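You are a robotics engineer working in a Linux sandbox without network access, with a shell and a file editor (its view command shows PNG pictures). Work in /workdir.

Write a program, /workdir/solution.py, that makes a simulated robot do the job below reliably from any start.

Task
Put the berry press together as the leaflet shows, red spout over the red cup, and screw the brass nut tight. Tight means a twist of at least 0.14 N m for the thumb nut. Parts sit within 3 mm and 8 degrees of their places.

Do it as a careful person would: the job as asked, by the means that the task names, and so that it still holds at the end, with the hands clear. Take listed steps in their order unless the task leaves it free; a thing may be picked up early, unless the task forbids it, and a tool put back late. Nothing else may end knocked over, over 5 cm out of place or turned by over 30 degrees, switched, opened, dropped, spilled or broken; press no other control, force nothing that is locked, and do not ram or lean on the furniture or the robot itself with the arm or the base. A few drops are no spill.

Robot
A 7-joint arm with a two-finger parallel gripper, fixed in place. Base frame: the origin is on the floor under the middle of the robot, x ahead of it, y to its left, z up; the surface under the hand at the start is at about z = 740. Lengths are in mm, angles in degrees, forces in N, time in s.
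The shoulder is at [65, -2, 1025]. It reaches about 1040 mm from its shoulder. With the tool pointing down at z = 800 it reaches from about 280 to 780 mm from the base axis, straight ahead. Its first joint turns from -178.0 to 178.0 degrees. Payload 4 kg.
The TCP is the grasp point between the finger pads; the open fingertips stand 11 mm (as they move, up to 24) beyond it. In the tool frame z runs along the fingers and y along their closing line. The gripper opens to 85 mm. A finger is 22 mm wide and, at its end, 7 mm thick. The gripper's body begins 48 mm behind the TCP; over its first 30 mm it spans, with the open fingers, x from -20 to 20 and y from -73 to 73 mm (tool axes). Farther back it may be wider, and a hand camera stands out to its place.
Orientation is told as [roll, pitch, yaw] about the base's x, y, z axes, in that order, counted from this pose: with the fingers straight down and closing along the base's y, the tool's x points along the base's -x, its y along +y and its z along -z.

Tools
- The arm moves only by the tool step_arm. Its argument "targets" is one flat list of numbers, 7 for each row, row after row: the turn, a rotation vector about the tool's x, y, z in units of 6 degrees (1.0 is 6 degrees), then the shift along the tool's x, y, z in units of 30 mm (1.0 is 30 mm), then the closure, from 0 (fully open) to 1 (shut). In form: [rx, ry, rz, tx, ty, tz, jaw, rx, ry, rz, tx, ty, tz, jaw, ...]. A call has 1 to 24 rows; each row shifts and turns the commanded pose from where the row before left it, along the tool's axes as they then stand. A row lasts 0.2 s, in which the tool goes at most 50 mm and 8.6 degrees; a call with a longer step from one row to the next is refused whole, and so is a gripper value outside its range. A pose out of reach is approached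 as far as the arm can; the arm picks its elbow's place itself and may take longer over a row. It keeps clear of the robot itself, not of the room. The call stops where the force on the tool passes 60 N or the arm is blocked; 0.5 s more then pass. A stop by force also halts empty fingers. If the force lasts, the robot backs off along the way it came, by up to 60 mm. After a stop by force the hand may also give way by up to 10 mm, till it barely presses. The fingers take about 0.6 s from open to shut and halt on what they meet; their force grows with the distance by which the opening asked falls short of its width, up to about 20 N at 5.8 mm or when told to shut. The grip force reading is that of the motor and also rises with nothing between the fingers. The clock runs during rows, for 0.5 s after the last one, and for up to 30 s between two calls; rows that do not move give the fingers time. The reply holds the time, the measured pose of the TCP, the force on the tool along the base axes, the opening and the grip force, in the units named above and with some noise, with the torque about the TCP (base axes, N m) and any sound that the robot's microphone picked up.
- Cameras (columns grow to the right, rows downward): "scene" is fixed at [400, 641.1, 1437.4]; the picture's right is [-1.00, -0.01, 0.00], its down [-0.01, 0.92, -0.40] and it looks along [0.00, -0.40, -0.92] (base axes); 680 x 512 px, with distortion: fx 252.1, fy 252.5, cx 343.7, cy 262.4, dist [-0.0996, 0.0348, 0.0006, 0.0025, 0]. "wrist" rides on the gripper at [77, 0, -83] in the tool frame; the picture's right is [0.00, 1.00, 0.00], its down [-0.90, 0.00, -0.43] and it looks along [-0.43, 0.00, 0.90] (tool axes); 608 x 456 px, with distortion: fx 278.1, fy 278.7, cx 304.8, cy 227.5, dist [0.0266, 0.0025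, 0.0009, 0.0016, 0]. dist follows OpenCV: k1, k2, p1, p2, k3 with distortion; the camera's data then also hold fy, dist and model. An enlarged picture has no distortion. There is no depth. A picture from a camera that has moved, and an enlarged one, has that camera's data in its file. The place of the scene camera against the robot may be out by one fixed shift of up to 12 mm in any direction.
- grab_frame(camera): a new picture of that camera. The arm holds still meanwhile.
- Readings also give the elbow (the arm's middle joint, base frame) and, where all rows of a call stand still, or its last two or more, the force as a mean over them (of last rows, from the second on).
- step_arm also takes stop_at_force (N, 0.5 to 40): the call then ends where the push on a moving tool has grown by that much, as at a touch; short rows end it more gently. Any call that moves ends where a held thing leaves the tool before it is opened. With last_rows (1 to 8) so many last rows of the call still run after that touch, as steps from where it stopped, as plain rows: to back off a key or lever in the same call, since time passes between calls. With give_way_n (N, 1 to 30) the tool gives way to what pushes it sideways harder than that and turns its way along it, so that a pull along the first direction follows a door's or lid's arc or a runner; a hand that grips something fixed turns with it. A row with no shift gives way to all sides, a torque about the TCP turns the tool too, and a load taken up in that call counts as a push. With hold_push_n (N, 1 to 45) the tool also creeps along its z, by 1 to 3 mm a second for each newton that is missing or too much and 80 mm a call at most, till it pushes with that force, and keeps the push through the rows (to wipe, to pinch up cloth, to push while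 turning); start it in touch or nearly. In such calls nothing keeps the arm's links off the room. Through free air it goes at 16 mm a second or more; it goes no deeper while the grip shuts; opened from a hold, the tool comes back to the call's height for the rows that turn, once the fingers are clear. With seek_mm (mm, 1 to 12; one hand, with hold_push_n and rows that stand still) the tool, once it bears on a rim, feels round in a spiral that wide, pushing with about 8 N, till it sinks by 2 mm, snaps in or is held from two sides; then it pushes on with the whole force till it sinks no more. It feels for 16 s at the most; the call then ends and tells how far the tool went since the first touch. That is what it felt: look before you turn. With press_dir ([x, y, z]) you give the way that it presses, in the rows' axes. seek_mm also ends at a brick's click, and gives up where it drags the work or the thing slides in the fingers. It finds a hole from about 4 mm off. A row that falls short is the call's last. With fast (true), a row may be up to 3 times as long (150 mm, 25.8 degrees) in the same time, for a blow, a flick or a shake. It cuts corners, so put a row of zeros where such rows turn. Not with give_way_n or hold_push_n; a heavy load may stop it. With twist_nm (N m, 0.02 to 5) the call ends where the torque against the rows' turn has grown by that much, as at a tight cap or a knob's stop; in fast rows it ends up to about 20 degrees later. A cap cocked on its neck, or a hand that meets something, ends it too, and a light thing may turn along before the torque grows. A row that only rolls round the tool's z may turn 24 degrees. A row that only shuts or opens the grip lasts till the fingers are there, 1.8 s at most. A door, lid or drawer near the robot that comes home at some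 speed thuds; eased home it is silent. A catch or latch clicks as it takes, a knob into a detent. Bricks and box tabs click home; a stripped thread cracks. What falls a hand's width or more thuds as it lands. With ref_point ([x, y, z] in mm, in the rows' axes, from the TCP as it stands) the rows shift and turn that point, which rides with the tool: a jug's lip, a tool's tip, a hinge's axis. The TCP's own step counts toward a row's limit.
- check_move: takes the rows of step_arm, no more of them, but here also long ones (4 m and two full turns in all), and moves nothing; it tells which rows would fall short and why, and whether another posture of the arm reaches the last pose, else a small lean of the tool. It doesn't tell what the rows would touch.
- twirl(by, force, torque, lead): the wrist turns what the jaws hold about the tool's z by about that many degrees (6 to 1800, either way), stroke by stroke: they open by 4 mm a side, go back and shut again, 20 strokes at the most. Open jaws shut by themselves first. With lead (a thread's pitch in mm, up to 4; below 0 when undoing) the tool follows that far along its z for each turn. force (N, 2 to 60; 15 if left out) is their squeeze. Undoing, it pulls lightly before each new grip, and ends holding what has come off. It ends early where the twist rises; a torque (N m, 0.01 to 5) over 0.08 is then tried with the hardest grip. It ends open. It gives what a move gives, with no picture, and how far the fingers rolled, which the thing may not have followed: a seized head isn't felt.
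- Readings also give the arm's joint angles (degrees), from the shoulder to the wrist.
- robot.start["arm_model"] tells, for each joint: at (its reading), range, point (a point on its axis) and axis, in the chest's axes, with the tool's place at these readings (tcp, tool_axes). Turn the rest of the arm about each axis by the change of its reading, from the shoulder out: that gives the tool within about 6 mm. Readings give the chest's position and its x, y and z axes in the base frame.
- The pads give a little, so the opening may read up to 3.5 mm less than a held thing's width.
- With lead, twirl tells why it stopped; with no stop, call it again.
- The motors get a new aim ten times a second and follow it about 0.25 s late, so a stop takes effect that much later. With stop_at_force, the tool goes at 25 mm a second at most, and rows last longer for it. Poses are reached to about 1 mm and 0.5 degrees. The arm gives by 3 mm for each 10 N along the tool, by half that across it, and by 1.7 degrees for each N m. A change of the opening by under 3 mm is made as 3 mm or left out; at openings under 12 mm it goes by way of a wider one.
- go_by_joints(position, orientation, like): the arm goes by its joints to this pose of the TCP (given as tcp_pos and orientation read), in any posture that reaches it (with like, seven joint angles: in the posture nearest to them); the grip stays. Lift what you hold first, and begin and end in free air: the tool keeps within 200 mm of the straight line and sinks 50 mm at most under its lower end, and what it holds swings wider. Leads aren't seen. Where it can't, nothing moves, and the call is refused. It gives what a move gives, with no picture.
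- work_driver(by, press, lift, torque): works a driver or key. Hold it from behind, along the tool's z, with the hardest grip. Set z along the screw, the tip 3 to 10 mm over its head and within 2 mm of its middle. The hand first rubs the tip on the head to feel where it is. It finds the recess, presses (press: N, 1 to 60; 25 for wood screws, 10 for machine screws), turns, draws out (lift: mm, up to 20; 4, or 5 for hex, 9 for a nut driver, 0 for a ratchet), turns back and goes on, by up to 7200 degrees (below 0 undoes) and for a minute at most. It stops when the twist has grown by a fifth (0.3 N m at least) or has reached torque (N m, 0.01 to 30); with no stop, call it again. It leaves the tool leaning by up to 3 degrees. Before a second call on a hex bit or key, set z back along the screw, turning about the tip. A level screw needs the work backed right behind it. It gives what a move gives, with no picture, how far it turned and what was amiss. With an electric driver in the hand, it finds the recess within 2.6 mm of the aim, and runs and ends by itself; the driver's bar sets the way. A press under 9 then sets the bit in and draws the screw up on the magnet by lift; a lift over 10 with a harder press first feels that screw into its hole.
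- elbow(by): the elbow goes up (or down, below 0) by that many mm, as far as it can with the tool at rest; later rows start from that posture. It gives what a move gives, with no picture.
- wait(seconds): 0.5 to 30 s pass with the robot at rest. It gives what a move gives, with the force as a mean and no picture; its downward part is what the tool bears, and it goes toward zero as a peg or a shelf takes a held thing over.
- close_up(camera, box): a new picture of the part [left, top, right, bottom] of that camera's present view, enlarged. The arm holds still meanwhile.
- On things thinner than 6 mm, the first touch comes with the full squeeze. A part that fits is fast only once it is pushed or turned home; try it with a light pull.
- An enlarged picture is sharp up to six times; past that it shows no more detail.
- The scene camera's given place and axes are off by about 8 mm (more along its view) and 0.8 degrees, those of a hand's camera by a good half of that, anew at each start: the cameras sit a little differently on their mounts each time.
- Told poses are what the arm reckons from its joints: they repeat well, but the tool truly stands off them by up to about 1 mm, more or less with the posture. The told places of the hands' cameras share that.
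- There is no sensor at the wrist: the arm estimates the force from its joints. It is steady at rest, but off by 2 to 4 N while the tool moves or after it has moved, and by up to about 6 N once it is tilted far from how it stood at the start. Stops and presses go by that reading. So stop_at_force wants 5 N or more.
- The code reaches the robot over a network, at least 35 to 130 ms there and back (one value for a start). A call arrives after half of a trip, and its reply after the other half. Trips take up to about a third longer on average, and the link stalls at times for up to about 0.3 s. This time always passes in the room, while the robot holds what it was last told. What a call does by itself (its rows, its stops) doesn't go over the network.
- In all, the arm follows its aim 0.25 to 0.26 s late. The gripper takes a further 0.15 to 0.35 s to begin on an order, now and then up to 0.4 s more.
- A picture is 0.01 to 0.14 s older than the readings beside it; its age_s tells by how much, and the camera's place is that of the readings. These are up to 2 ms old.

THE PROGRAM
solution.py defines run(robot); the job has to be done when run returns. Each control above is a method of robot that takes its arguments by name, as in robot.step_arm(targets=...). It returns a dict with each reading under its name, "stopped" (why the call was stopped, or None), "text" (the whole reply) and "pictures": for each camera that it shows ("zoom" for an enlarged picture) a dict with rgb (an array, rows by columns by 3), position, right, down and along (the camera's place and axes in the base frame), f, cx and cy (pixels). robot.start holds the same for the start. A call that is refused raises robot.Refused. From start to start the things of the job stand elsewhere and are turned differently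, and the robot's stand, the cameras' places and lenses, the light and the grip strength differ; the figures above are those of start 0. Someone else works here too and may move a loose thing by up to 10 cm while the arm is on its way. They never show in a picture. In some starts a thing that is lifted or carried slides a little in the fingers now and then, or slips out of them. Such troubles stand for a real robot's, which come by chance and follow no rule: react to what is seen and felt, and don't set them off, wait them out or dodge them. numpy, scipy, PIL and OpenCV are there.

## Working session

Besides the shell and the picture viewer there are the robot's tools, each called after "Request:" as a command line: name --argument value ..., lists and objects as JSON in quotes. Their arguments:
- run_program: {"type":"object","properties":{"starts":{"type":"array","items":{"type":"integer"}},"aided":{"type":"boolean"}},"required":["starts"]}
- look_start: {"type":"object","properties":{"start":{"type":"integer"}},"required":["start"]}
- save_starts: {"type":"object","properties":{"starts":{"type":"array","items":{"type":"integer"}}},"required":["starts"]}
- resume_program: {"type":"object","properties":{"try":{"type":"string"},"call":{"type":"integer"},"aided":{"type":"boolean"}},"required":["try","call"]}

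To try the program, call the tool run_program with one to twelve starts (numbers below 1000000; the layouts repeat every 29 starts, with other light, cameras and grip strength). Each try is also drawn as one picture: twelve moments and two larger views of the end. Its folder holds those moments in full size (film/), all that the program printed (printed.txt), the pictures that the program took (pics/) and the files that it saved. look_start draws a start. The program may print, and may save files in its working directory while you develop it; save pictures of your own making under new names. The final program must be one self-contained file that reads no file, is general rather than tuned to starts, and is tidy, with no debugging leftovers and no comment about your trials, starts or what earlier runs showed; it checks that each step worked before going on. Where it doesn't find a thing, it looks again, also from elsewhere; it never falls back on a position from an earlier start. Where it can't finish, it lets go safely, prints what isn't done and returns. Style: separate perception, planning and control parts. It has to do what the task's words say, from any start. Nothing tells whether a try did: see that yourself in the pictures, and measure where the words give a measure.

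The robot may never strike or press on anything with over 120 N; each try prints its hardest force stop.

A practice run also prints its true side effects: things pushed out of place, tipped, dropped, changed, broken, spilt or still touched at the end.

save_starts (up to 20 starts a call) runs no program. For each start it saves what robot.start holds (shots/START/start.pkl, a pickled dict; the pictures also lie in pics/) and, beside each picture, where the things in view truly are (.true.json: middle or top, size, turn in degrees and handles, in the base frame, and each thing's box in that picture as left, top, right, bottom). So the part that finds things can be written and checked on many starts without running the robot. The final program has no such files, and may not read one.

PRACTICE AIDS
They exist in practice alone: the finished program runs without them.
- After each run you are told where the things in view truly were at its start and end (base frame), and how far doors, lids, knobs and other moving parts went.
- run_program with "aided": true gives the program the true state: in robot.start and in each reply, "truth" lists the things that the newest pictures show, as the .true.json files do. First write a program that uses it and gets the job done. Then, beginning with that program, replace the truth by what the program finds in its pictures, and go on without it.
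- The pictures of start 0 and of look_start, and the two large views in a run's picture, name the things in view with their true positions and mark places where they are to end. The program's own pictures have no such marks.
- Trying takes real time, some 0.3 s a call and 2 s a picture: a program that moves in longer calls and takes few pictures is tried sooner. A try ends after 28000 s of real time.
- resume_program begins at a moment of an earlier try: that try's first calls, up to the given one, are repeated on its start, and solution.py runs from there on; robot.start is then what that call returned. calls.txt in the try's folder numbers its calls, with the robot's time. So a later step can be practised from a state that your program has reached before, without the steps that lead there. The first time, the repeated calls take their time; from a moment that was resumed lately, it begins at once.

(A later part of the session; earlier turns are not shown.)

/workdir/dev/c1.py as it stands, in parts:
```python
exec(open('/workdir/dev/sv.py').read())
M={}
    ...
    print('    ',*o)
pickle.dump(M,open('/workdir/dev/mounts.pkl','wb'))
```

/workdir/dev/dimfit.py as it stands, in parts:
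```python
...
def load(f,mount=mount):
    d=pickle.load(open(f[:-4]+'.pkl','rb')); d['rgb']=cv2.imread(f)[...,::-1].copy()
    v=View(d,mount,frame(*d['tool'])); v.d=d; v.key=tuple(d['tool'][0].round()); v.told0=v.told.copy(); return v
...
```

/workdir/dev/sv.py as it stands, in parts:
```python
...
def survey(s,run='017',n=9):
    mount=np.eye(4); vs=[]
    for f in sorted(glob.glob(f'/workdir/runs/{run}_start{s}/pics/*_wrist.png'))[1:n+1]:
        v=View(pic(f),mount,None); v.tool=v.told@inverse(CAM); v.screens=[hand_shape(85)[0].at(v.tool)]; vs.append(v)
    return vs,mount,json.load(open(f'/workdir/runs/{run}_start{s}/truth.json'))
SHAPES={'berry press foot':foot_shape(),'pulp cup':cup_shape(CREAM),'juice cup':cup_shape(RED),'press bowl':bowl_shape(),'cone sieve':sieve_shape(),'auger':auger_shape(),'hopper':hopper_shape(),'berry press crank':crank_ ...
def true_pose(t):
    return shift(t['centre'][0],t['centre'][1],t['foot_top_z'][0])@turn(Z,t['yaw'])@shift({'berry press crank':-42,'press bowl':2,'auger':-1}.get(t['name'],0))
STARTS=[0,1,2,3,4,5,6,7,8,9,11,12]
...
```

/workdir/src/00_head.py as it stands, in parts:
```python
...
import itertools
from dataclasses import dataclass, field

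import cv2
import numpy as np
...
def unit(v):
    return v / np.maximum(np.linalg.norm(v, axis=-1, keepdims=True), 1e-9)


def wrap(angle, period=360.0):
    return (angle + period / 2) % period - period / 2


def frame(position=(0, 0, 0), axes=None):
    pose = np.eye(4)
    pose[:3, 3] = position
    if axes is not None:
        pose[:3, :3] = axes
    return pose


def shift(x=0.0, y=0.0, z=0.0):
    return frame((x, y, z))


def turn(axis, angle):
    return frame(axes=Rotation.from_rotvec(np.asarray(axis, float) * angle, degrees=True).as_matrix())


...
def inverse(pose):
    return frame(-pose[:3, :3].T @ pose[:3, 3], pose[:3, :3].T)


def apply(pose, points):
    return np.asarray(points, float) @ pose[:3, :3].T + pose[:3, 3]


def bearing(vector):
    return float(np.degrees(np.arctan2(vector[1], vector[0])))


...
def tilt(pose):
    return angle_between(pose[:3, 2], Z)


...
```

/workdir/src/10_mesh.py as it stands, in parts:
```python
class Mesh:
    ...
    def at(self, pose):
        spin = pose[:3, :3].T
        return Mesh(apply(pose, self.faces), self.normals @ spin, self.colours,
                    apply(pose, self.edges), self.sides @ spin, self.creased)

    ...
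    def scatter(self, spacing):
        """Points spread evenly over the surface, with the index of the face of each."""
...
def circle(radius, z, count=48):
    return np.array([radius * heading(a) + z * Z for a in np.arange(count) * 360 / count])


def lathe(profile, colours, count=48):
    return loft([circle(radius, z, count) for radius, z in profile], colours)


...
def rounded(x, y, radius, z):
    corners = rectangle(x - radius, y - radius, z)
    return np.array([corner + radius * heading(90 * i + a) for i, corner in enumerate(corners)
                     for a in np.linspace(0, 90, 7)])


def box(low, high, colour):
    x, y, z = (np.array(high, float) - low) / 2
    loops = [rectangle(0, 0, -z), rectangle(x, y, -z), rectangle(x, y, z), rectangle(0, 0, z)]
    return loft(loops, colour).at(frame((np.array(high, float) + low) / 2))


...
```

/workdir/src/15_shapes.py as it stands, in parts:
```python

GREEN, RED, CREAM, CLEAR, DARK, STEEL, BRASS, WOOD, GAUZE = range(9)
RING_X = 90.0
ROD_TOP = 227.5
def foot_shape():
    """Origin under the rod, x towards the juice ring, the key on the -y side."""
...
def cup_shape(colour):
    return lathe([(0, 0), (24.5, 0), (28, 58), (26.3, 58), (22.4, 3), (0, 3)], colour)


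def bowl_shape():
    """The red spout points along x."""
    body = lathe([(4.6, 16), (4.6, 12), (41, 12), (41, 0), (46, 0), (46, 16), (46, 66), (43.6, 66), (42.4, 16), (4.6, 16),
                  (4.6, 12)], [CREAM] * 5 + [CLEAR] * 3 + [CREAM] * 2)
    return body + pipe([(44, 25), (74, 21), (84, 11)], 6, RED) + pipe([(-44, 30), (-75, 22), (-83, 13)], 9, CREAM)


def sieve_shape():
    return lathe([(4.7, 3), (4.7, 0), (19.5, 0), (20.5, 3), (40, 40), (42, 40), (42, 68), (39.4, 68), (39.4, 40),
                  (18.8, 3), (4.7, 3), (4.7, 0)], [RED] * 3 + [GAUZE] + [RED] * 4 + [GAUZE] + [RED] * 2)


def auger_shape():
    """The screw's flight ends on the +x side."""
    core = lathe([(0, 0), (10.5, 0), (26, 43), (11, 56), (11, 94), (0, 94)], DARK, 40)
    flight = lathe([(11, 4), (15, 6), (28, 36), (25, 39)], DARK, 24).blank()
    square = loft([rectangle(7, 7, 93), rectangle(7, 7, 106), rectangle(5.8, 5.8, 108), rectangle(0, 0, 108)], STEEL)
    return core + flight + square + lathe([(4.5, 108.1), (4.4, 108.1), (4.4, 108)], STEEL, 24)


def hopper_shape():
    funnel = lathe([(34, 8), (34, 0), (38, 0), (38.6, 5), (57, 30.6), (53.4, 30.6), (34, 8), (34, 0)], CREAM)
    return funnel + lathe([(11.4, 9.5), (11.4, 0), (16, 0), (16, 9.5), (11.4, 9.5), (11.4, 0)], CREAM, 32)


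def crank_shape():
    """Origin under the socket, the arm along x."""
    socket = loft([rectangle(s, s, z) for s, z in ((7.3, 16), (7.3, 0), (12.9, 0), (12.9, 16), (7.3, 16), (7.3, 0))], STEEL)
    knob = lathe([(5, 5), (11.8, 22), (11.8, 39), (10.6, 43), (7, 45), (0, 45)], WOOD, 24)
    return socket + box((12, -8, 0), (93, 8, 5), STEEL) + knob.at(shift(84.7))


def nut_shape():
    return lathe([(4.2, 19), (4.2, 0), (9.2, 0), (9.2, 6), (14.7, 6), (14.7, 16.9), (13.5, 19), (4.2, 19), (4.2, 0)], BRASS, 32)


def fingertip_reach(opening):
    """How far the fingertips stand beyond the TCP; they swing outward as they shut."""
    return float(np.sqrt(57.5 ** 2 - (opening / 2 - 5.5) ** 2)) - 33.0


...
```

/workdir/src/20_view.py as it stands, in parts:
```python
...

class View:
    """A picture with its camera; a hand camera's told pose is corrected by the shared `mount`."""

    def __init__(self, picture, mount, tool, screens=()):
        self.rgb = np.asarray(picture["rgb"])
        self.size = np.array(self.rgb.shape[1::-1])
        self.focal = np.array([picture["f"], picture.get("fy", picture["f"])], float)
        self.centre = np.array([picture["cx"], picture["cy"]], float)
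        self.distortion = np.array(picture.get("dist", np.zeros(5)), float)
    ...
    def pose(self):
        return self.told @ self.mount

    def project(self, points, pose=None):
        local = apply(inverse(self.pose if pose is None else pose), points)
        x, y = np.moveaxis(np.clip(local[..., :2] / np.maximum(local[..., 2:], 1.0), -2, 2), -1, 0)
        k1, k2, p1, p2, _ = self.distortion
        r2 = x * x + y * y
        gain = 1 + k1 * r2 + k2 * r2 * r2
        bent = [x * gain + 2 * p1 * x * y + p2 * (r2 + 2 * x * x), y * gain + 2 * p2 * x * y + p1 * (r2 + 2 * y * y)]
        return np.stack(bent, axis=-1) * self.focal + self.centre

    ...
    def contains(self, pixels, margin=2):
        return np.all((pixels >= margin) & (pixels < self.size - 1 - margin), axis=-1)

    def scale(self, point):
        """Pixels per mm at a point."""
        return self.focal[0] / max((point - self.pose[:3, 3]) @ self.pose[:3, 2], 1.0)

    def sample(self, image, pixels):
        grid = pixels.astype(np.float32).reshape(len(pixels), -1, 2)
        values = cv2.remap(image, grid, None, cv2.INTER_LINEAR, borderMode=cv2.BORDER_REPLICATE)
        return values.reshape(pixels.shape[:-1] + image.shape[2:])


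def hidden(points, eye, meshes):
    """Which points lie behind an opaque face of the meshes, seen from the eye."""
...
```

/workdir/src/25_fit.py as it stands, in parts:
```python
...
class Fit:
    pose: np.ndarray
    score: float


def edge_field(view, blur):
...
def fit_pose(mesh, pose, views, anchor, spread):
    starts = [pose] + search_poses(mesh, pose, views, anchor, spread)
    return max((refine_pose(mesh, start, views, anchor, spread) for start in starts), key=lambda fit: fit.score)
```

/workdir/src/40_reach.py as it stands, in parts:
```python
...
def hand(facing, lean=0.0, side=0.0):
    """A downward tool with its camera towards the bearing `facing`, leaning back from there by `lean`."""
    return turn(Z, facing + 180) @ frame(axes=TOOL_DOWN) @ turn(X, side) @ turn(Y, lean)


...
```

```bash
cd /workdir
cat > dev/c2.py <<'EOF'
exec(open('/workdir/dev/sv.py').read())
M=pickle.load(open('/workdir/dev/mounts.pkl','rb')); D={}
names='GREEN RED CREAM CLEAR DARK STEEL BRASS WOOD GAUZE TABLE'.split()
for s in STARTS:
    vs,mount,T=survey(s); mount[:]=M[s]; S={k:[] for k in range(10)}
    allm=[SHAPES[n].at(true_pose(T[n])) for n in SHAPES]
    for v in vs:
        eye=v.pose[:3,3]
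        for n,m in zip(SHAPES,allm):
            if T[n]['tilt']: continue
            p,i=m.scatter(5); ok=(np.sum((eye-p)*m.normals[i],1)>0.4*np.linalg.norm(eye-p,axis=1))&v.contains(v.project(p))
            p,i=p[ok],i[ok]; ok=~hidden(p,eye,[m]+v.screens); p,i=p[ok],i[ok]
            if len(p):
                c=v.sample(v.rgb,v.project(p)[:,None])[:,0]
                for k in set(m.colours[i]): S[k].append(c[m.colours[i]==k])
        p=apply(true_pose(T['berry press foot']),rounded(145,80,30,0)); p=p[v.contains(v.project(p))]
        if len(p): S[9].append(v.sample(v.rgb,v.project(p)[:,None])[:,0])
    D[s]={k:np.vstack(x) for k,x in S.items()}
    print(s,' '.join(f"{names[k][:3]}{np.median(x,0).astype(int).tolist()}" for k,x in D[s].items()).replace(', ',','))
pickle.dump(D,open('/workdir/dev/cols.pkl','wb'))
ims=[]
pal=[(0,140,0),(0,0,255),(200,200,0),(255,150,150),(0,0,0),(255,0,0),(0,200,255),(255,0,255),(0,0,0),(30,80,140)]
for s in STARTS:
    im=np.full((330,450,3),255,np.uint8)
    for k in (0,1,2,4,5,6,7,9):
        x=np.log(D[s][k][np.random.permutation(len(D[s][k]))[:400]]+8.)
        for a,b in zip(x[:,0]-x[:,1],x[:,1]-x[:,2]): cv2.circle(im,(int(150+a*170),int(270-b*170)),1,pal[k],-1)
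    cv2.line(im,(150,0),(150,330),(0,0,0)); cv2.line(im,(0,270),(450,270),(0,0,0)); cv2.putText(im,str(s),(5,15),0,.5,(0,0,0)); ims.append(im)
cv2.imwrite('/workdir/view/g.png',np.vstack([np.hstack(ims[i:i+4]) for i in (0,4,8)]))
EOF
python3 dev/c2.py
```

```text
0 GRE[66,98,77] RED[152,50,42] CRE[212,204,181] CLE[200,203,199] DAR[71,60,53] STE[136,130,120] BRA[143,107,49] WOO[109,79,56] GAU[103,61,61] TAB[116,86,60]
1 GRE[73,107,85] RED[168,52,45] CRE[232,230,202] CLE[251,252,244] DAR[79,72,64] STE[182,182,169] BRA[161,129,58] WOO[133,99,74] GAU[112,71,69] TAB[127,96,66]
2 GRE[56,87,75] RED[108,35,33] CRE[178,182,172] CLE[146,155,159] DAR[57,55,55] STE[130,134,135] BRA[142,117,57] WOO[88,69,55] GAU[84,58,62] TAB[101,80,60]
3 GRE[68,104,74] RED[113,37,32] CRE[173,170,148] CLE[132,140,134] DAR[63,54,45] STE[109,109,99] BRA[94,80,33] WOO[81,59,42] GAU[89,50,49] TAB[125,90,54]
4 GRE[94,131,114] RED[167,56,50] CRE[242,234,223] CLE[236,234,232] DAR[79,71,68] STE[185,179,176] BRA[141,112,60] WOO[129,96,79] GAU[166,118,125] TAB[157,121,90]
5 GRE[58,90,74] RED[130,41,36] CRE[193,202,183] CLE[205,222,220] DAR[61,59,53] STE[138,146,138] BRA[155,129,55] WOO[95,74,54] GAU[66,42,43] TAB[100,80,56]Traceback (most recent call last):
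  File "/workdir/dev/c2.py", line 18, in <module>
    D[s]={k:np.vstack(x) for k,x in S.items()}
            ~~~~~~~~~^^^
    return _nx.concatenate(arrs, 0, dtype=dtype, casting=casting)
           ~~~~~~~~~~~~~~~^^^^^^^^^^^^^^^^^^^^^^^^^^^^^^^^^^^^^^^
ValueError: need at least one array to concatenate
```

View /workdir/view/g.png

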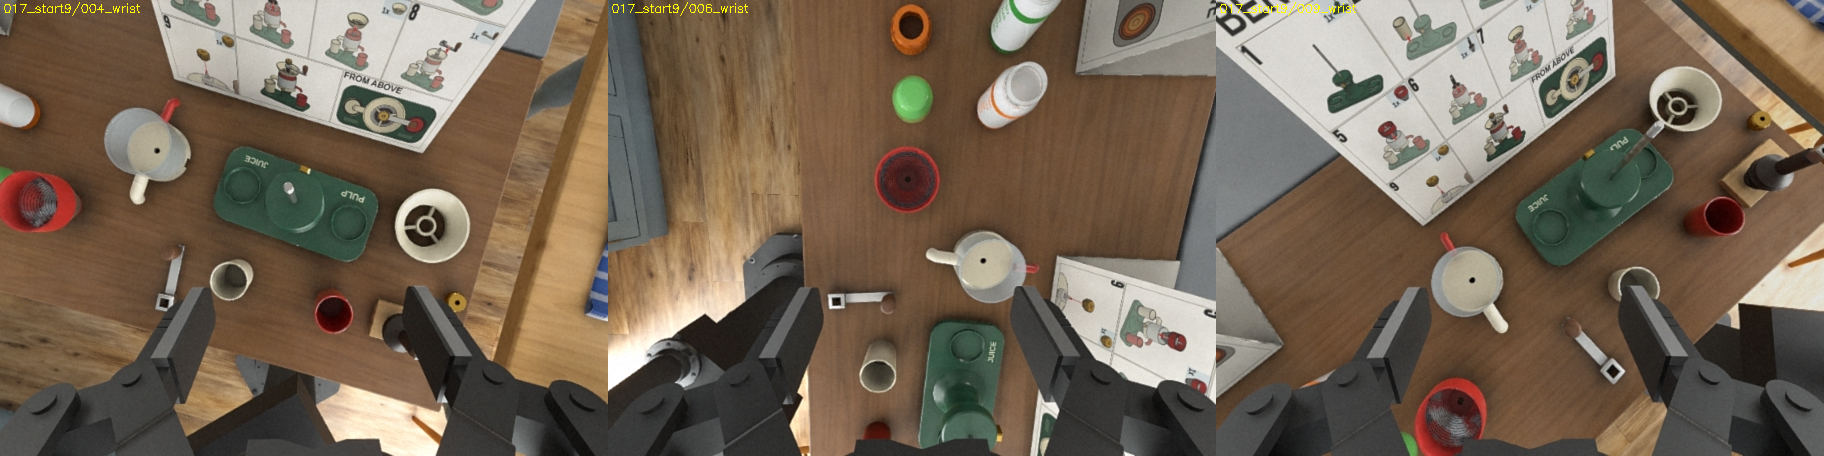

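```bash
cd /workdir; sed -i 's/S={k:\[\] for k in range(10)}/S={k:[np.zeros((1,3))] for k in range(10)}/' dev/c2.py; python3 dev/c2.py | tail -6
```

```text
6 GRE[80,101,88] RED[147,44,40] CRE[214,198,180] CLE[205,198,196] DAR[0,0,0] STE[185,173,171] BRA[112,88,52] WOO[130,93,77] GAU[131,90,95] TAB[123,93,72]
7 GRE[64,93,81] RED[111,39,36] CRE[182,187,174] CLE[166,175,176] DAR[58,56,54] STE[149,154,154] BRA[130,108,51] WOO[106,86,76] GAU[119,116,124] TAB[106,84,65]
8 GRE[65,94,75] RED[146,43,38] CRE[206,199,178] CLE[200,203,197] DAR[0,0,0] STE[139,131,124] BRA[135,101,42] WOO[116,82,61] GAU[74,47,47] TAB[113,81,58]
9 GRE[56,81,65] RED[131,39,33] CRE[181,175,155] CLE[154,156,152] DAR[58,49,44] STE[146,142,135] BRA[160,126,55] WOO[105,75,57] GAU[82,47,46] TAB[95,70,49]
11 GRE[80,127,105] RED[168,58,53] CRE[228,235,220] CLE[222,236,239] DAR[85,81,76] STE[183,189,186] BRA[176,147,75] WOO[140,110,87] GAU[109,71,74] TAB[138,111,80]
12 GRE[67,95,81] RED[135,43,40] CRE[198,188,175] CLE[198,200,204] DAR[63,55,54] STE[142,135,132] BRA[136,103,50] WOO[111,80,63] GAU[83,53,56] TAB[118,86,65]
```

View /workdir/view/g.png

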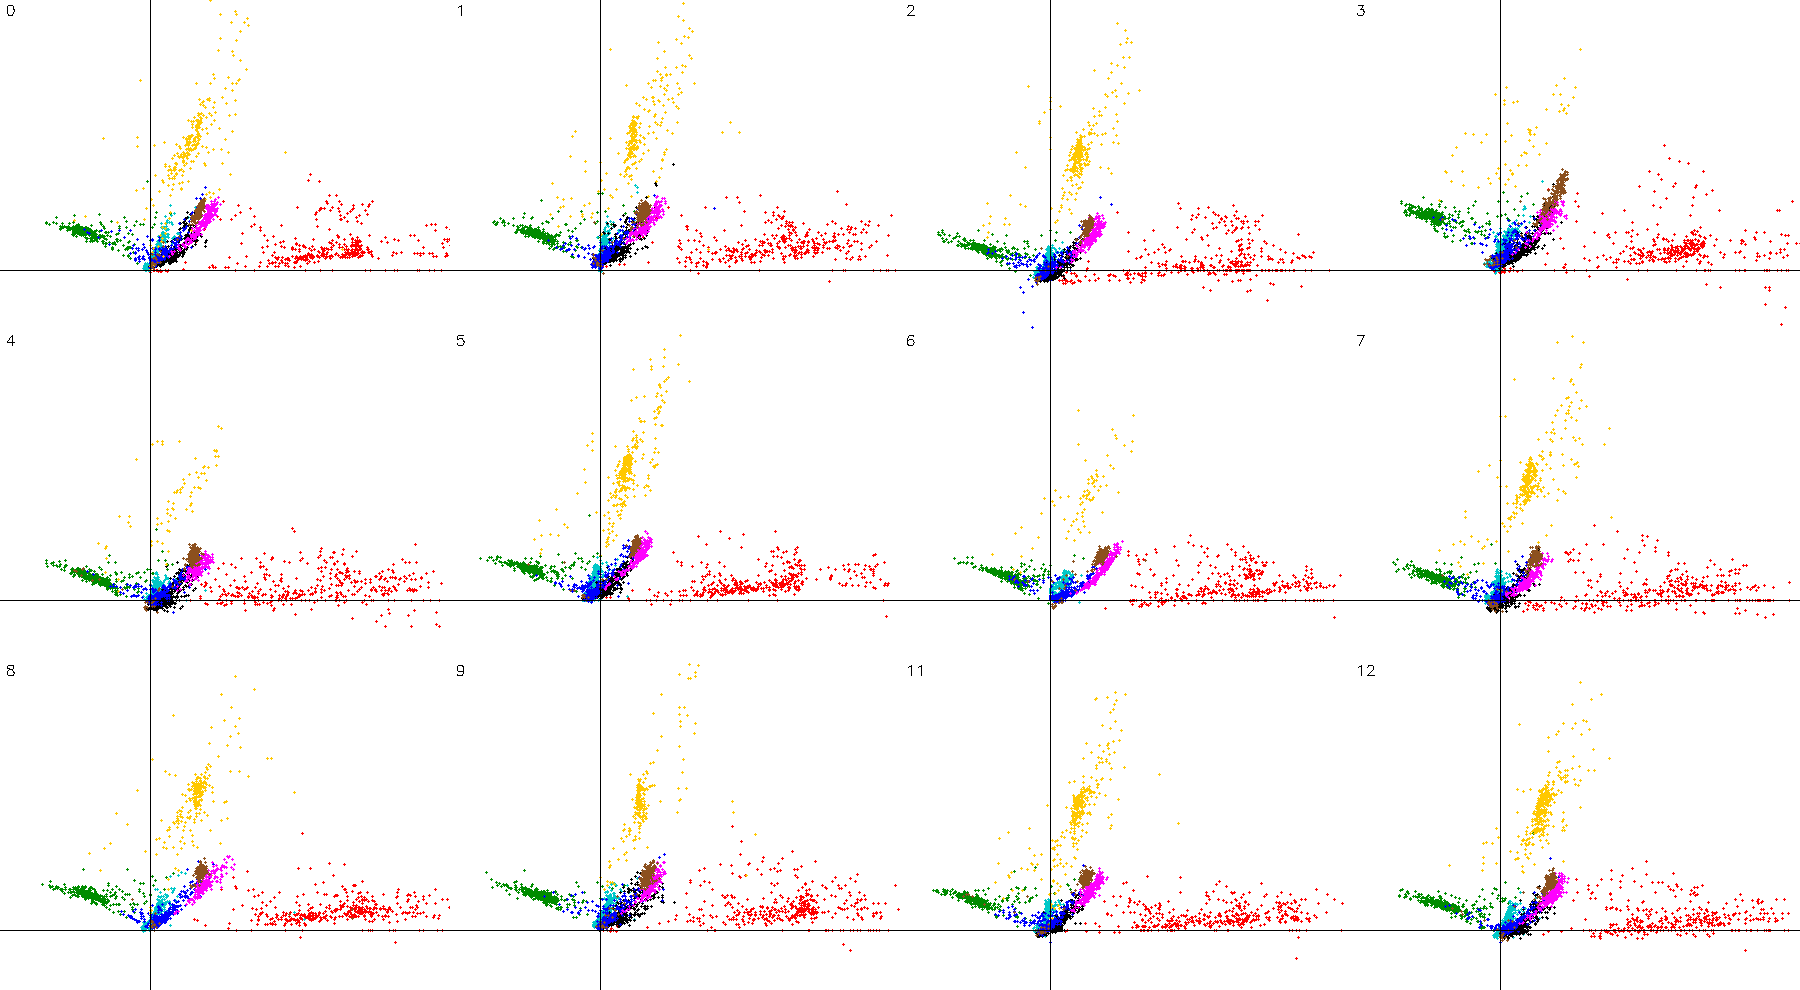

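```bash
cd /workdir; python3 - <<'EOF'
s=open('src/15_shapes.py').read()
s=s.replace("GREEN, RED, CREAM, CLEAR, DARK, STEEL, BRASS, WOOD, GAUZE = range(9)\n",
"GREEN, RED, CREAM, DARK, BRASS, WOOD, STEEL, CLEAR, GAUZE = range(9)\n")
open('src/15_shapes.py','w').write(s)
s=open('src/00_head.py').read()
s=s.replace("from dataclasses import dataclass, field\n","from dataclasses import dataclass\nfrom functools import cached_property\n")
open('src/00_head.py','w').write(s)
s=open('src/20_view.py').read()
s=s.replace('''class View:''','''TINT_OF = np.array([GREEN, RED, CREAM, DARK, BRASS, -1, CREAM, CREAM, -1])


def ramp(value, zero, one):
    return np.clip((value - zero) / (one - zero), 0, 1)


def tint_maps(rgb):
    """How green, red, pale, dark, brassy and like the wooden table top each pixel is, from 0 to 1."""
    r, g, b = np.log(cv2.GaussianBlur(rgb.astype(np.float32), (0, 0), 0.8) + 8).transpose(2, 0, 1)
    warm, yellow = r - g, g - b
    woody = (np.abs(warm - 0.3) < 0.12) & (np.abs(yellow - 0.38) < 0.18)
    wood = [np.median(v[woody]) if woody.mean() > 0.1 else usual for v, usual in ((warm, 0.28), (yellow, 0.33), (g, 4.5))]
    grey, light = ramp(np.hypot(warm - 0.03, yellow - 0.08), 0.27, 0.18), g - wood[2]
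    return np.dstack([ramp(warm, -0.08, -0.18) * ramp(yellow, 0.6, 0.45),
                      ramp(warm - 0.6 * yellow, 0.22, 0.38),
                      grey * ramp(light, -0.35, 0.15),
                      grey * ramp(light, 0.25, -0.1),
                      ramp(yellow - warm, 0.2, 0.36) * ramp(warm, -0.1, 0.05),
                      ramp(np.hypot(warm - wood[0], 0.7 * (yellow - wood[1])), 0.15, 0.1) * ramp(light, 0.6, 0.45)])


class View:''')
s=s.replace('''    def project(self''','''    @cached_property
    def tints(self):
        return tint_maps(self.rgb).astype(np.float32)

    @cached_property
    def unscreened(self):
        """1 where the picture isn't covered by the robot's own hand."""
        return 1 - self.silhouette(self.screens[:1], 5)

    def silhouette(self, meshes, margin):
        """1 where the meshes lie in the picture, grown by `margin` pixels."""
        mask = np.zeros(self.rgb.shape[:2], np.uint8)
        for mesh in meshes:
            ahead = apply(inverse(self.pose), mesh.faces)[..., 2].min(axis=1) > 10
            for corners in self.project(mesh.faces[ahead]):
                cv2.fillConvexPoly(mask, corners.round().astype(np.int32), 1)
        return cv2.dilate(mask, np.ones((2 * margin + 1,) * 2, np.uint8)).astype(np.float32)

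    def project(self''')
s=s.replace('''        values = cv2.remap(image, grid, None, cv2.INTER_LINEAR, borderMode=cv2.BORDER_REPLICATE)
''','''        values = cv2.remap(image, grid, None, cv2.INTER_LINEAR, borderMode=border)
''').replace("def sample(self, image, pixels):","def sample(self, image, pixels, border=cv2.BORDER_REPLICATE):")
open('src/20_view.py','w').write(s)
EOF
cat > dev/c3.py <<'EOF'
exec(open('/workdir/dev/sv.py').read())
ims=[]
for s,i in ((3,3),(4,1),(11,7),(6,5),(2,6),(1,8)):
    vs,mount,T=survey(s); v=vs[i]
    pal=np.array([(0,200,0),(0,0,255),(255,255,255),(255,0,0),(0,255,255),(40,70,110)],float)
    ims.append(np.vstack([v.rgb[...,::-1],((v.tints@pal).clip(0,255)*(0.4+0.6*v.unscreened[...,None])).astype(np.uint8)]))
cv2.imwrite('/workdir/view/g.png',cv2.resize(np.vstack([np.hstack(ims[:3]),np.hstack(ims[3:])]),None,fx=.8,fy=.8,interpolation=cv2.INTER_AREA))
EOF
python3 dev/c3.py
```

```text
(no output)
```

View /workdir/view/g.png

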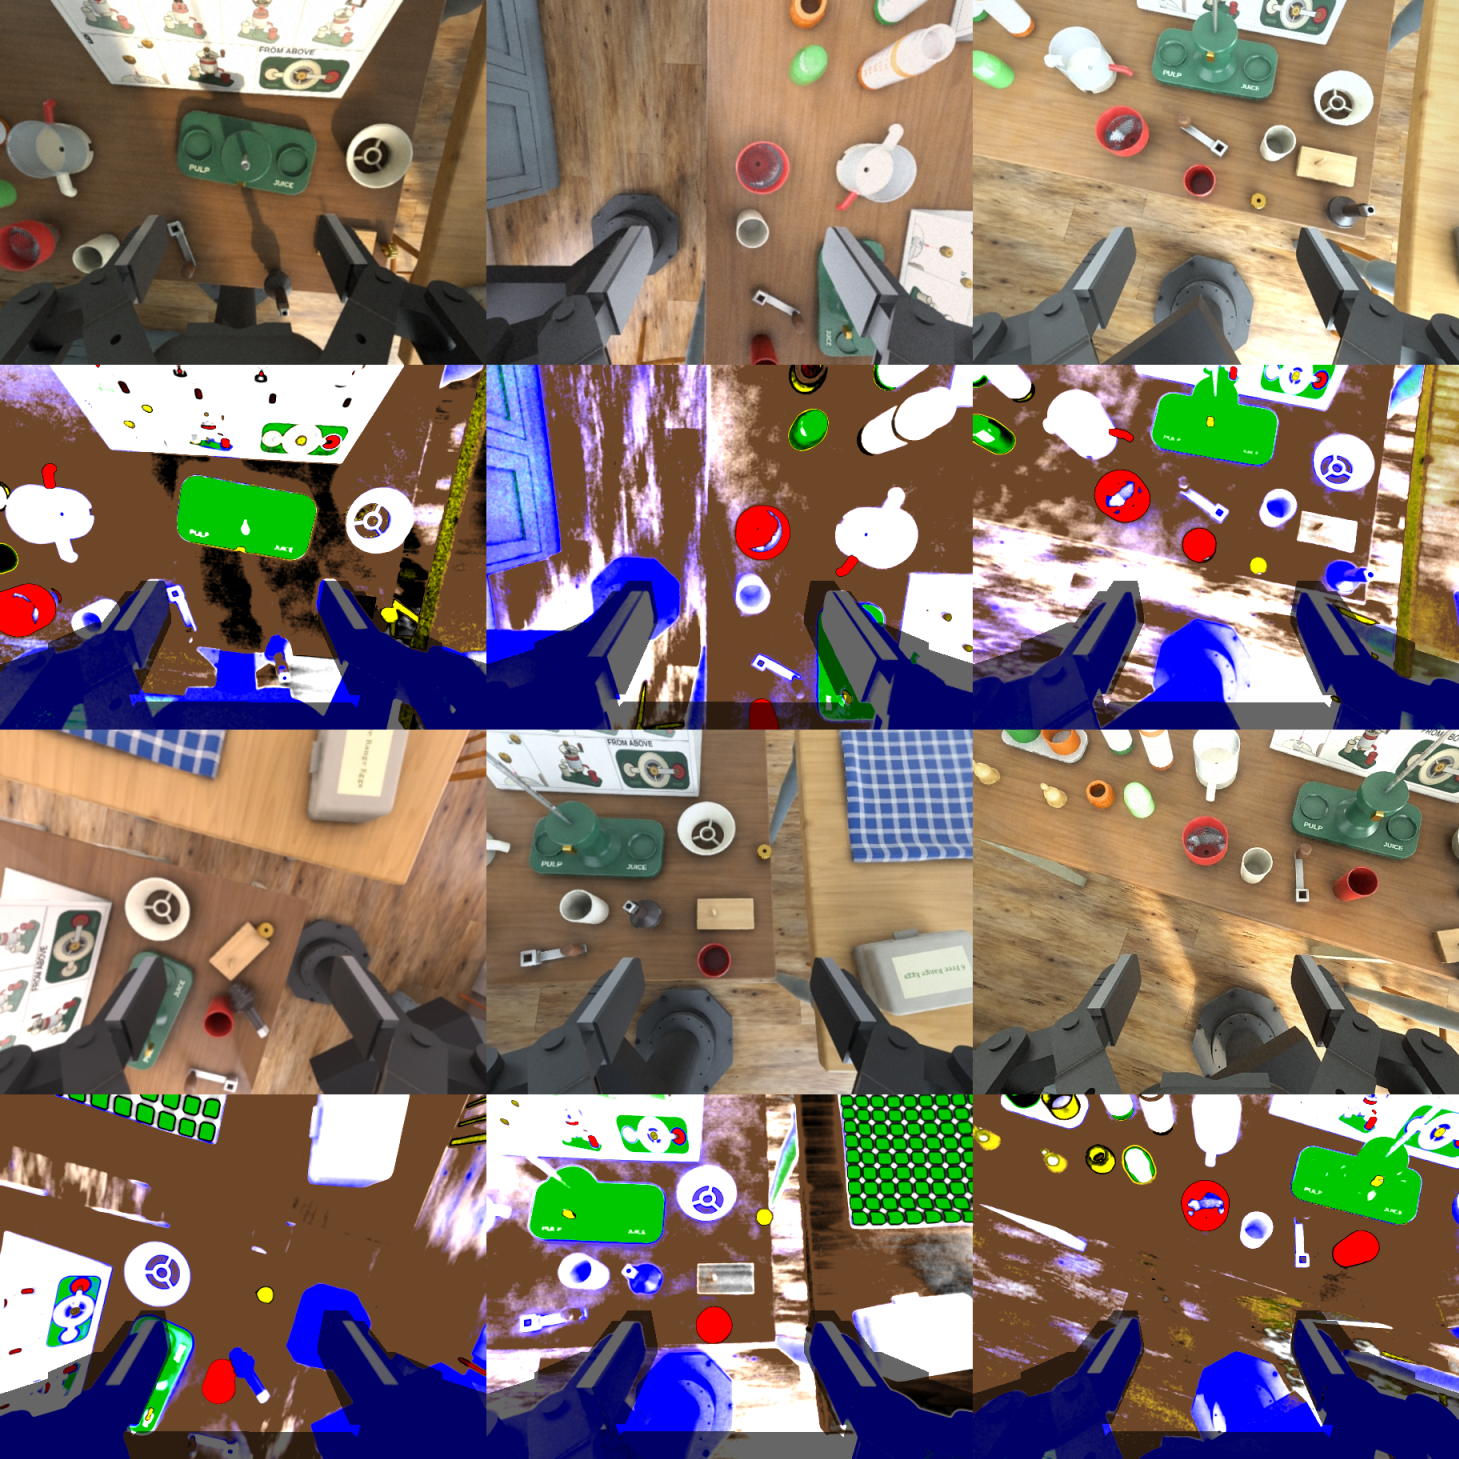

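```bash
cd /workdir; python3 - <<'EOF'
s=open('src/15_shapes.py').read()
s=s.replace("GREEN, RED, CREAM, DARK, BRASS, WOOD, STEEL, CLEAR, GAUZE = range(9)\n",
"GREEN, RED, CREAM, DARK, BRASS, BIRCH, WOOD, STEEL, CLEAR, GAUZE = range(10)\n")
s=s.replace('''def fingertip_reach''','''def board_shape():
    """The drying board with its peg."""
    return box((-55, -30, 0), (55, 30, 12), BIRCH) + lathe([(3, 11), (3, 47), (0, 47)], BIRCH, 12).at(shift(-22))


def fingertip_reach''')
open('src/15_shapes.py','w').write(s)
s=open('src/20_view.py').read()
old=s[s.index('TINT_OF'):s.index('class View:')]
new='''TINT_OF = np.array([GREEN, RED, CREAM, DARK, BRASS, BIRCH, -1, CREAM, CREAM, -1])


def ramp(value, zero, one):
    return np.clip((value - zero) / (one - zero), 0, 1)


def tint_maps(rgb):
    """How well each pixel matches the colours GREEN to WOOD, from 0 to 1; WOOD is the table top's."""
    r, g, b = np.log(cv2.GaussianBlur(rgb.astype(np.float32), (0, 0), 0.8) + 8).transpose(2, 0, 1)
    warm, yellow = r - g, g - b
    woody = (np.abs(warm - 0.3) < 0.12) & (np.abs(yellow - 0.38) < 0.2)
    wood = [np.median(v[woody]) if woody.mean() > 0.1 else usual for v, usual in ((warm, 0.26), (yellow, 0.32), (g, 4.5))]
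    share = (warm * wood[0] + yellow * wood[1]) / (wood[0] ** 2 + wood[1] ** 2)
    stray = np.hypot(warm - share * wood[0], yellow - share * wood[1])
    light = g - wood[2]
    grey = ramp(share, 0.65, 0.45) * ramp(share, -0.6, -0.4) * ramp(stray, 0.2, 0.13)
    return np.dstack([ramp(warm, -0.08, -0.18) * ramp(yellow, 0.6, 0.45) * ramp(yellow, -0.1, 0),
                      ramp(warm - 0.6 * yellow, 0.22, 0.38),
                      grey * ramp(light, -0.35, 0.15),
                      grey * ramp(light, 0.25, -0.1),
                      ramp(yellow - warm, 0.2, 0.36) * ramp(warm, -0.1, 0.05),
                      ramp(share, 0.35, 0.55) * ramp(stray, 0.2, 0.14) * ramp(light, 0.2, 0.45),
                      ramp(share, 0.4, 0.6) * ramp(share, 2.1, 1.8) * ramp(stray, 0.15, 0.1)]).astype(np.float32)


'''
s=s.replace(old,new).replace("tint_maps(self.rgb).astype(np.float32)","tint_maps(self.rgb)")
open('src/20_view.py','w').write(s)
EOF
cat > src/32_detect.py <<'EOF'


class Volume:
    """The colours that the views see through each cell of the space over the table."""

    CELL, LAYER = 4.0, 10.0

    def __init__(self, views, centre, half_width, layers=13):
        line = np.arange(-half_width, half_width, self.CELL)
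        x, y = np.meshgrid(centre[0] + line, centre[1] + line)
        self.ground = np.dstack([x, y, np.full_like(x, centre[2])])
        self.tints = np.zeros((layers, *x.shape, BIRCH + 1), np.float32)
        self.seen = np.zeros((layers, *x.shape, 1), np.float32)
        for view in views:
            image = np.dstack([view.tints[..., :BIRCH + 1], np.ones_like(view.unscreened)]) * view.unscreened[..., None]
            for layer in range(layers):
                values = view.sample(image, view.project(self.ground + (layer + 0.5) * self.LAYER * Z), cv2.BORDER_CONSTANT)
                self.tints[layer] += values[..., :-1]
                self.seen[layer] += values[..., -1:]
        self.tints /= np.maximum(self.seen, min(len(views), 2))

    def response(self, points, tint):
        """The mean of a colour at the points, for each place on the table that they might be moved to."""
        cells = np.round(points[:, :2] / self.CELL).astype(int)
        layers = np.clip(points[:, 2] // self.LAYER, 0, len(self.tints) - 1).astype(int)
        reach, total = np.abs(cells).max(), 0
        for layer in np.unique(layers):
            kernel = np.zeros((2 * reach + 1,) * 2, np.float32)
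            np.add.at(kernel, tuple((cells[layers == layer, ::-1] + reach).T), 1 / len(points))
            total += cv2.filter2D(self.tints[layer, ..., tint], -1, kernel, borderType=cv2.BORDER_CONSTANT)
        return total

    def candidates(self, part, count):
        """The likeliest poses of a part: its colours must fill its shape and end at its outline."""
        best, choice = np.full(self.ground.shape[:2], -1.0), np.zeros(self.ground.shape[:2], int)
        tints = TINT_OF[part.mesh.colours[part.point_faces]]
        weights = {tint: np.sqrt(np.sum(tints == tint)) for tint in set(tints) - {-1}}
        main = max(weights, key=weights.get)
        for index, rest in enumerate(part.rests):
            points = apply(rest, part.points)
            merit = sum(weight * self.response(points[tints == tint], tint) for tint, weight in weights.items())
            merit = merit / sum(weights.values()) - 0.7 * self.response(surroundings(points), main)
            choice[merit > best] = index
            best = np.maximum(best, merit)
        peaks = np.argwhere((best == cv2.dilate(best, np.ones((9, 9), np.uint8))) & (best > 0.12))
        peaks = sorted(map(tuple, peaks), key=lambda cell: -best[cell])[:count]
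        return [frame(self.ground[cell]) @ part.rests[choice[cell]] for cell in peaks]


def surroundings(points):
    """Points on a belt round a shape, a little clear of it as seen from above."""
    belt = (points[:, None] + 10 * circle(1, 0, 8)).reshape(-1, 3)
    return belt[cKDTree(points[:, :2]).query(belt[:, :2])[0] > 7]


def colour_match(part, pose, views):
    """How well the colours of the part's visible surface agree with the pictures, from 0 to 1."""
    every = max(len(part.points) // 500, 1)
    own, faces = part.points[::every], part.point_faces[::every]
    points, tints, found = apply(pose, own), TINT_OF[part.mesh.colours[faces]], {}
    for view in views:
        eye, pixels = view.pose[:3, 3], view.project(points)
        own_eye = apply(inverse(pose), eye)
        shown = (np.sum(unit(own_eye - own) * part.mesh.normals[faces], axis=1) > 0.2) & view.contains(pixels) & (tints >= 0)
        shown[shown] = ~hidden(own[shown], own_eye, [part.mesh]) & ~hidden(points[shown], eye, view.screens)
        for tint in set(tints[shown]):
            found.setdefault(tint, []).extend(view.sample(view.tints[..., tint], pixels[shown & (tints == tint)]))
    weights = [np.sqrt(len(values)) for values in found.values()]
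    return float(np.average([np.mean(values) for values in found.values()], weights=weights)) if found else 0.0
EOF
cat > src/17_parts.py <<'EOF'


class Part:
    """A kind of thing: its shape and the ways it can rest on the table."""

    def __init__(self, name, mesh, is_round, lies=()):
        self.name, self.mesh, self.is_round = name, mesh, is_round
        self.points, self.point_faces = mesh.scatter(3.0)
        self.middle = (self.points.min(axis=0) + self.points.max(axis=0)) / 2
        self.rests = []
        for lie in (np.eye(4), *lies):
            lie = lie @ frame(-self.middle)
            lie = shift(z=-apply(lie, self.points)[:, 2].min()) @ lie
            yaws = [0] if is_round and abs(lie[2, 2]) > 0.99 else range(0, 360, 15)
            self.rests += [turn(Z, yaw) @ lie for yaw in yaws]


FOOT = Part("foot", foot_shape(), False)
BOARD = Part("drying board", board_shape(), False)
PULP_CUP = Part("pulp cup", cup_shape(CREAM), True)
JUICE_CUP = Part("juice cup", cup_shape(RED), True)
BOWL = Part("bowl", bowl_shape(), False)
SIEVE = Part("sieve", sieve_shape(), True)
AUGER = Part("auger", auger_shape(), True, [turn(Y, 67), turn(Y, 109)])
HOPPER = Part("hopper", hopper_shape(), True)
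CRANK = Part("crank", crank_shape(), False)
NUT = Part("nut", nut_shape(), True)
EOF
cat >> dev/sv.py <<'EOF'
PARTS={'berry press foot':FOOT,'drying board':BOARD,'pulp cup':PULP_CUP,'juice cup':JUICE_CUP,'press bowl':BOWL,'cone sieve':SIEVE,'auger':AUGER,'hopper':HOPPER,'berry press crank':CRANK,'thumb nut':NUT}
MOUNTS=pickle.load(open('/workdir/dev/mounts.pkl','rb'))
EOF
cat > dev/c4.py <<'EOF'
exec(open('/workdir/dev/sv.py').read())
for s in map(int,sys.argv[1:]):
    vs,mount,T=survey(s); mount[:]=MOUNTS[s]; t=time.time()
    c=np.array(T['berry press foot']['centre']); c[2]=740; c[:2]-=unit(c[:2])*80
    V=Volume(vs,c,520); t1=time.time()-t; o=[]
    for n,p in PARTS.items():
        C=V.candidates(p,4)
        if n not in T: o.append(f'{p.name} -'); continue
        d=[np.linalg.norm(apply(P,p.middle)[:2]-T[n]['centre'][:2]) for P in C]; k=int(np.argmin(d))
        o.append(f"{p.name}#{k}:{d[k]:.0f}"+('' if p.is_round else f"/{wrap(bearing(C[k][:3,0])-T[n]['yaw']):.0f}")+(f"t{tilt(C[k]):.0f}" if tilt(C[k])>1 else ''))
    print(s,round(t1,1),round(time.time()-t,1),*o)
EOF
python3 dev/c4.py 0 1 2 3 4 5 & python3 dev/c4.py 6 7 8 9 11 12; wait
```

```text
6 1.1 10.6 foot#0:1/-4 drying board#3:4/-180 pulp cup#0:1 juice cup#0:4 bowl#0:1/-5 sieve#0:3 auger#0:4t67 hopper#0:2 crank#0:6/1 nut#0:4
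7 0.8 10.3 foot#0:3/-0 drying board#0:5/175 pulp cup#0:1 juice cup#0:0 bowl#0:1/-4 sieve#0:1 auger#0:1 hopper#0:2 crank#1:4/7 nut#0:3
8 0.8 10.1 foot#0:2/1 drying board#0:3/-176 pulp cup#0:2 juice cup#0:3 bowl#0:2/-2 sieve#0:2 auger#0:4t109 hopper#0:2 crank#0:265/-146 nut#0:1
9 0.9 10.2 foot#0:1/4 drying board#3:186/-90 pulp cup#1:2 juice cup#0:2 bowl#0:1/6 sieve#0:0 auger#3:5 hopper#0:2 crank#0:4/-4 nut#0:2
11 0.8 10.1 foot#0:0/-2 drying board#0:2/-180 pulp cup#0:2 juice cup#0:2 bowl#0:3/-5 sieve#0:2 auger#0:2 hopper#0:2 crank#3:4/-6 nut#0:1
12 0.8 9.8 foot#0:3/5 drying board#0:2/173 pulp cup#0:2 juice cup#0:2 bowl#0:1/5 sieve#0:3 auger#0:1 hopper#0:1 crank#1:2/-5 nut#0:1
0 1.1 10.6 foot#0:1/-5 drying board#3:256/87 pulp cup#2:1 juice cup#0:2 bowl#0:1/2 sieve#0:3 auger#0:6 hopper#0:1 crank#1:507/113 nut#0:1
1 0.8 10.3 foot#0:5/-1 drying board#0:1/-176 pulp cup#0:0 juice cup#0:2 bowl#0:3/7 sieve#0:2 auger#0:0 hopper#0:1 crank#1:1/-1 nut#0:1
2 0.8 10.3 foot#0:1/2 drying board#0:3/-180 pulp cup#2:2 juice cup#0:3 bowl#0:1/0 sieve#0:1 auger#0:0 hopper#0:3 crank#2:2/6 nut#0:3
3 0.9 10.4 foot#0:2/6 drying board#0:2/-180 pulp cup#0:1 juice cup#0:2 bowl#0:2/6 sieve#0:3 auger#0:4 hopper#0:4 crank#2:5/7 nut#0:5
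4 0.7 10.1 foot#0:2/-5 drying board#0:3/-180 pulp cup#0:2 juice cup#0:2 bowl#0:1/-2 sieve#0:1 auger#0:1 hopper#0:1 crank#0:2/-2 nut#0:2
5 0.8 9.8 foot#0:2/2 drying board#0:2/173 pulp cup#0:3 juice cup#0:1 bowl#0:4/7 sieve#0:3 auger#0:1 hopper#0:2 crank#0:2/0 nut#0:4
```

```bash
cd /workdir; python3 - <<'EOF'
s=open('src/32_detect.py').read()
s=s.replace('''            merit = sum(weight * self.response(points[tints == tint], tint) for tint, weight in weights.items())
            merit = merit / sum(weights.values()) - 0.7 * self.response(surroundings(points), main)
''','''            shown = part.mesh.normals[part.point_faces] @ rest[2, :3] > -0.3
            merit = sum(weight * self.response(points[shown & (tints == tint)], tint) for tint, weight in weights.items())
            merit = merit / sum(weights.values()) - 1.3 * self.response(surroundings(points), main)
''').replace("(best > 0.12)","(best > 0.05)")
s+='''

def best_views(views, point, count):
    """The views that show a point largest, well inside the picture and clear of the hand."""
    def worth(view):
        pixel = view.project(point[None])
        return view.scale(point) * view.contains(pixel, 25)[0] * view.sample(view.unscreened, pixel).item() \\
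            * (unit(point - view.pose[:3, 3]) @ view.pose[:3, 2]) ** 2
    return sorted((view for view in views if worth(view) > 0), key=worth, reverse=True)[:count]


def measure(part, pose, views, slack, lean=0.0, spin=0.0):
    """Fits a part whose pose may be out by `slack` mm, `lean` degrees of tilt and `spin` of yaw."""
    middle = apply(pose, part.middle)
    slack = np.broadcast_to(slack, 3)
    anchor = frame(middle, pose[:3, :3] if part.is_round and lean else None)
    spread = np.r_[slack, lean, lean, 0 if part.is_round and (lean or abs(pose[2, 2]) > 0.99) else spin]
    fit = fit_pose(part.mesh, pose, views, anchor, spread)
    fit.colour = colour_match(part, fit.pose, views)
    return fit
'''
open('src/32_detect.py','w').write(s)
s=open('src/25_fit.py').read()
s=s.replace('''    score: float
''','''    score: float
    colour: float = 1.0
''')
open('src/25_fit.py','w').write(s)
EOF
cat > dev/c4.py <<'EOF'
exec(open('/workdir/dev/sv.py').read())
for s in map(int,sys.argv[1:]):
    vs,mount,T=survey(s); mount[:]=MOUNTS[s]; t=time.time()
    c=np.array(T['berry press foot']['centre']); c[2]=740; c[:2]-=unit(c[:2])*80
    V=Volume(vs,c,520); t1=time.time()-t; o=[]
    for n,p in PARTS.items():
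        C=V.candidates(p,5)
        F=[measure(p,P,best_views(vs,apply(P,p.middle),4),(3,3,6 if p in(NUT,AUGER) else 1),0,6) for P in C]
        d=np.array([np.linalg.norm(apply(f.pose,p.middle)[:2]-T[n]['centre'][:2]) for f in F]); k=int(np.argmin(d))
        bad=max([f for f,e in zip(F,d) if e>12],key=lambda f:f.score*f.colour,default=Fit(0,0,0))
        o.append(f"{p.name[:5]}#{k}:{d[k]:.0f}({F[k].score*100:.0f},{F[k].colour*100:.0f}|{bad.score*100:.0f},{bad.colour*100:.0f})")
    print(s,round(time.time()-t),*o)
EOF
python3 dev/c4.py 0 1 2 3 4 5 & python3 dev/c4.py 6 7 8 9 11 12; wait
```

```text
6 38 foot#0:1(72,78|28,22) dryin#0:1(87,50|28,54) pulp #0:1(79,77|52,79) juice#0:4(74,100|18,24) bowl#0:2(61,99|27,16) sieve#0:1(81,99|26,41) auger#0:1(69,72|42,37) hoppe#0:1(73,96|13,36) crank#0:2(82,88|27,81) nut#0:2(75,85|81,12)
7 35 foot#0:0(77,85|39,27) dryin#0:0(91,86|42,69) pulp #0:1(85,90|48,79) juice#0:1(81,98|49,9) bowl#0:0(66,97|29,63) sieve#0:1(77,92|30,40) auger#0:0(71,75|28,39) hoppe#0:0(82,98|18,28) crank#0:1(87,85|34,99) nut#0:1(92,93|45,39)
8 36 foot#0:1(80,87|29,48) dryin#0:1(90,66|38,76) pulp #0:0(87,74|53,83) juice#0:1(79,98|46,11) bowl#0:1(64,97|22,34) sieve#0:1(87,100|29,44) auger#0:2(83,71|49,38) hoppe#0:1(75,95|33,38) crank#0:1(87,79|45,94) nut#0:1(89,89|39,56)
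9 35 foot#0:0(79,87|41,24) dryin#0:1(73,32|49,61) pulp #0:1(90,59|68,85) juice#0:2(82,99|46,9) bowl#0:1(62,95|29,54) sieve#0:2(78,100|31,38) auger#1:1(77,47|37,83) hoppe#0:1(81,97|25,33) crank#0:0(87,82|34,84) nut#0:0(93,95|81,33)
11 30 foot#0:1(84,88|28,51) dryin#0:1(86,83|42,71) pulp #0:1(88,69|50,86) juice#0:1(79,97|49,62) bowl#0:2(57,98|26,70) sieve#0:1(85,100|31,37) auger#1:1(78,70|41,49) hoppe#0:1(74,97|17,47) crank#0:1(82,83|31,83) nut#0:1(86,90|82,32)
12 28 foot#0:1(76,87|25,44) dryin#0:0(88,68|26,82) pulp #0:1(85,68|51,85) juice#0:1(74,98|37,54) bowl#1:2(59,100|25,56) sieve#0:1(76,100|43,64) auger#2:1(69,70|39,48) hoppe#0:1(79,97|20,25) crank#0:1(85,82|36,80) nut#0:1(86,87|62,18)
0 35 foot#0:1(87,88|30,64) dryin#1:2(83,41|40,72) pulp #0:1(92,53|63,84) juice#0:1(80,94|53,73) bowl#0:1(67,94|27,67) sieve#0:1(79,99|28,41) auger#0:1(76,64|53,67) hoppe#0:1(78,94|17,28) crank#3:1(91,71|47,78) nut#0:1(93,90|59,39)
1 38 foot#0:1(82,85|30,50) dryin#0:1(86,61|47,44) pulp #0:0(93,72|51,84) juice#0:2(77,98|29,27) bowl#2:2(65,93|29,69) sieve#0:1(83,100|32,37) auger#1:1(77,55|42,57) hoppe#0:1(77,95|31,26) crank#0:1(86,86|35,76) nut#0:1(89,95|58,53)
2 35 foot#0:1(78,86|32,26) dryin#0:1(86,88|40,80) pulp #0:0(87,69|72,80) juice#0:2(77,94|40,9) bowl#0:1(63,96|26,73) sieve#0:0(87,99|31,46) auger#0:1(79,86|48,38) hoppe#0:1(78,98|34,44) crank#0:1(84,74|51,79) nut#0:1(88,94|60,33)
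3 36 foot#0:1(77,85|31,61) dryin#0:2(88,67|34,81) pulp #0:2(87,74|54,88) juice#0:1(69,99|26,25) bowl#0:2(61,94|28,59) sieve#0:1(80,99|39,41) auger#1:2(69,61|47,35) hoppe#0:1(75,91|43,71) crank#0:2(86,80|28,98) nut#0:4(69,79|62,55)
4 32 foot#0:1(79,86|34,66) dryin#0:1(86,67|50,73) pulp #0:1(83,85|49,85) juice#0:3(78,99|50,57) bowl#0:2(58,98|26,47) sieve#0:1(81,99|31,40) auger#0:1(67,79|40,52) hoppe#0:1(72,97|27,24) crank#0:1(86,81|27,99) nut#0:3(71,52|36,10)
5 30 foot#0:1(83,86|40,24) dryin#0:1(84,77|41,68) pulp #0:1(93,63|52,81) juice#0:1(83,96|52,63) bowl#1:2(68,99|24,57) sieve#0:1(89,97|30,35) auger#0:1(78,74|59,75) hoppe#0:0(75,97|24,19) crank#0:1(87,85|36,75) nut#0:0(90,99|62,64)
```

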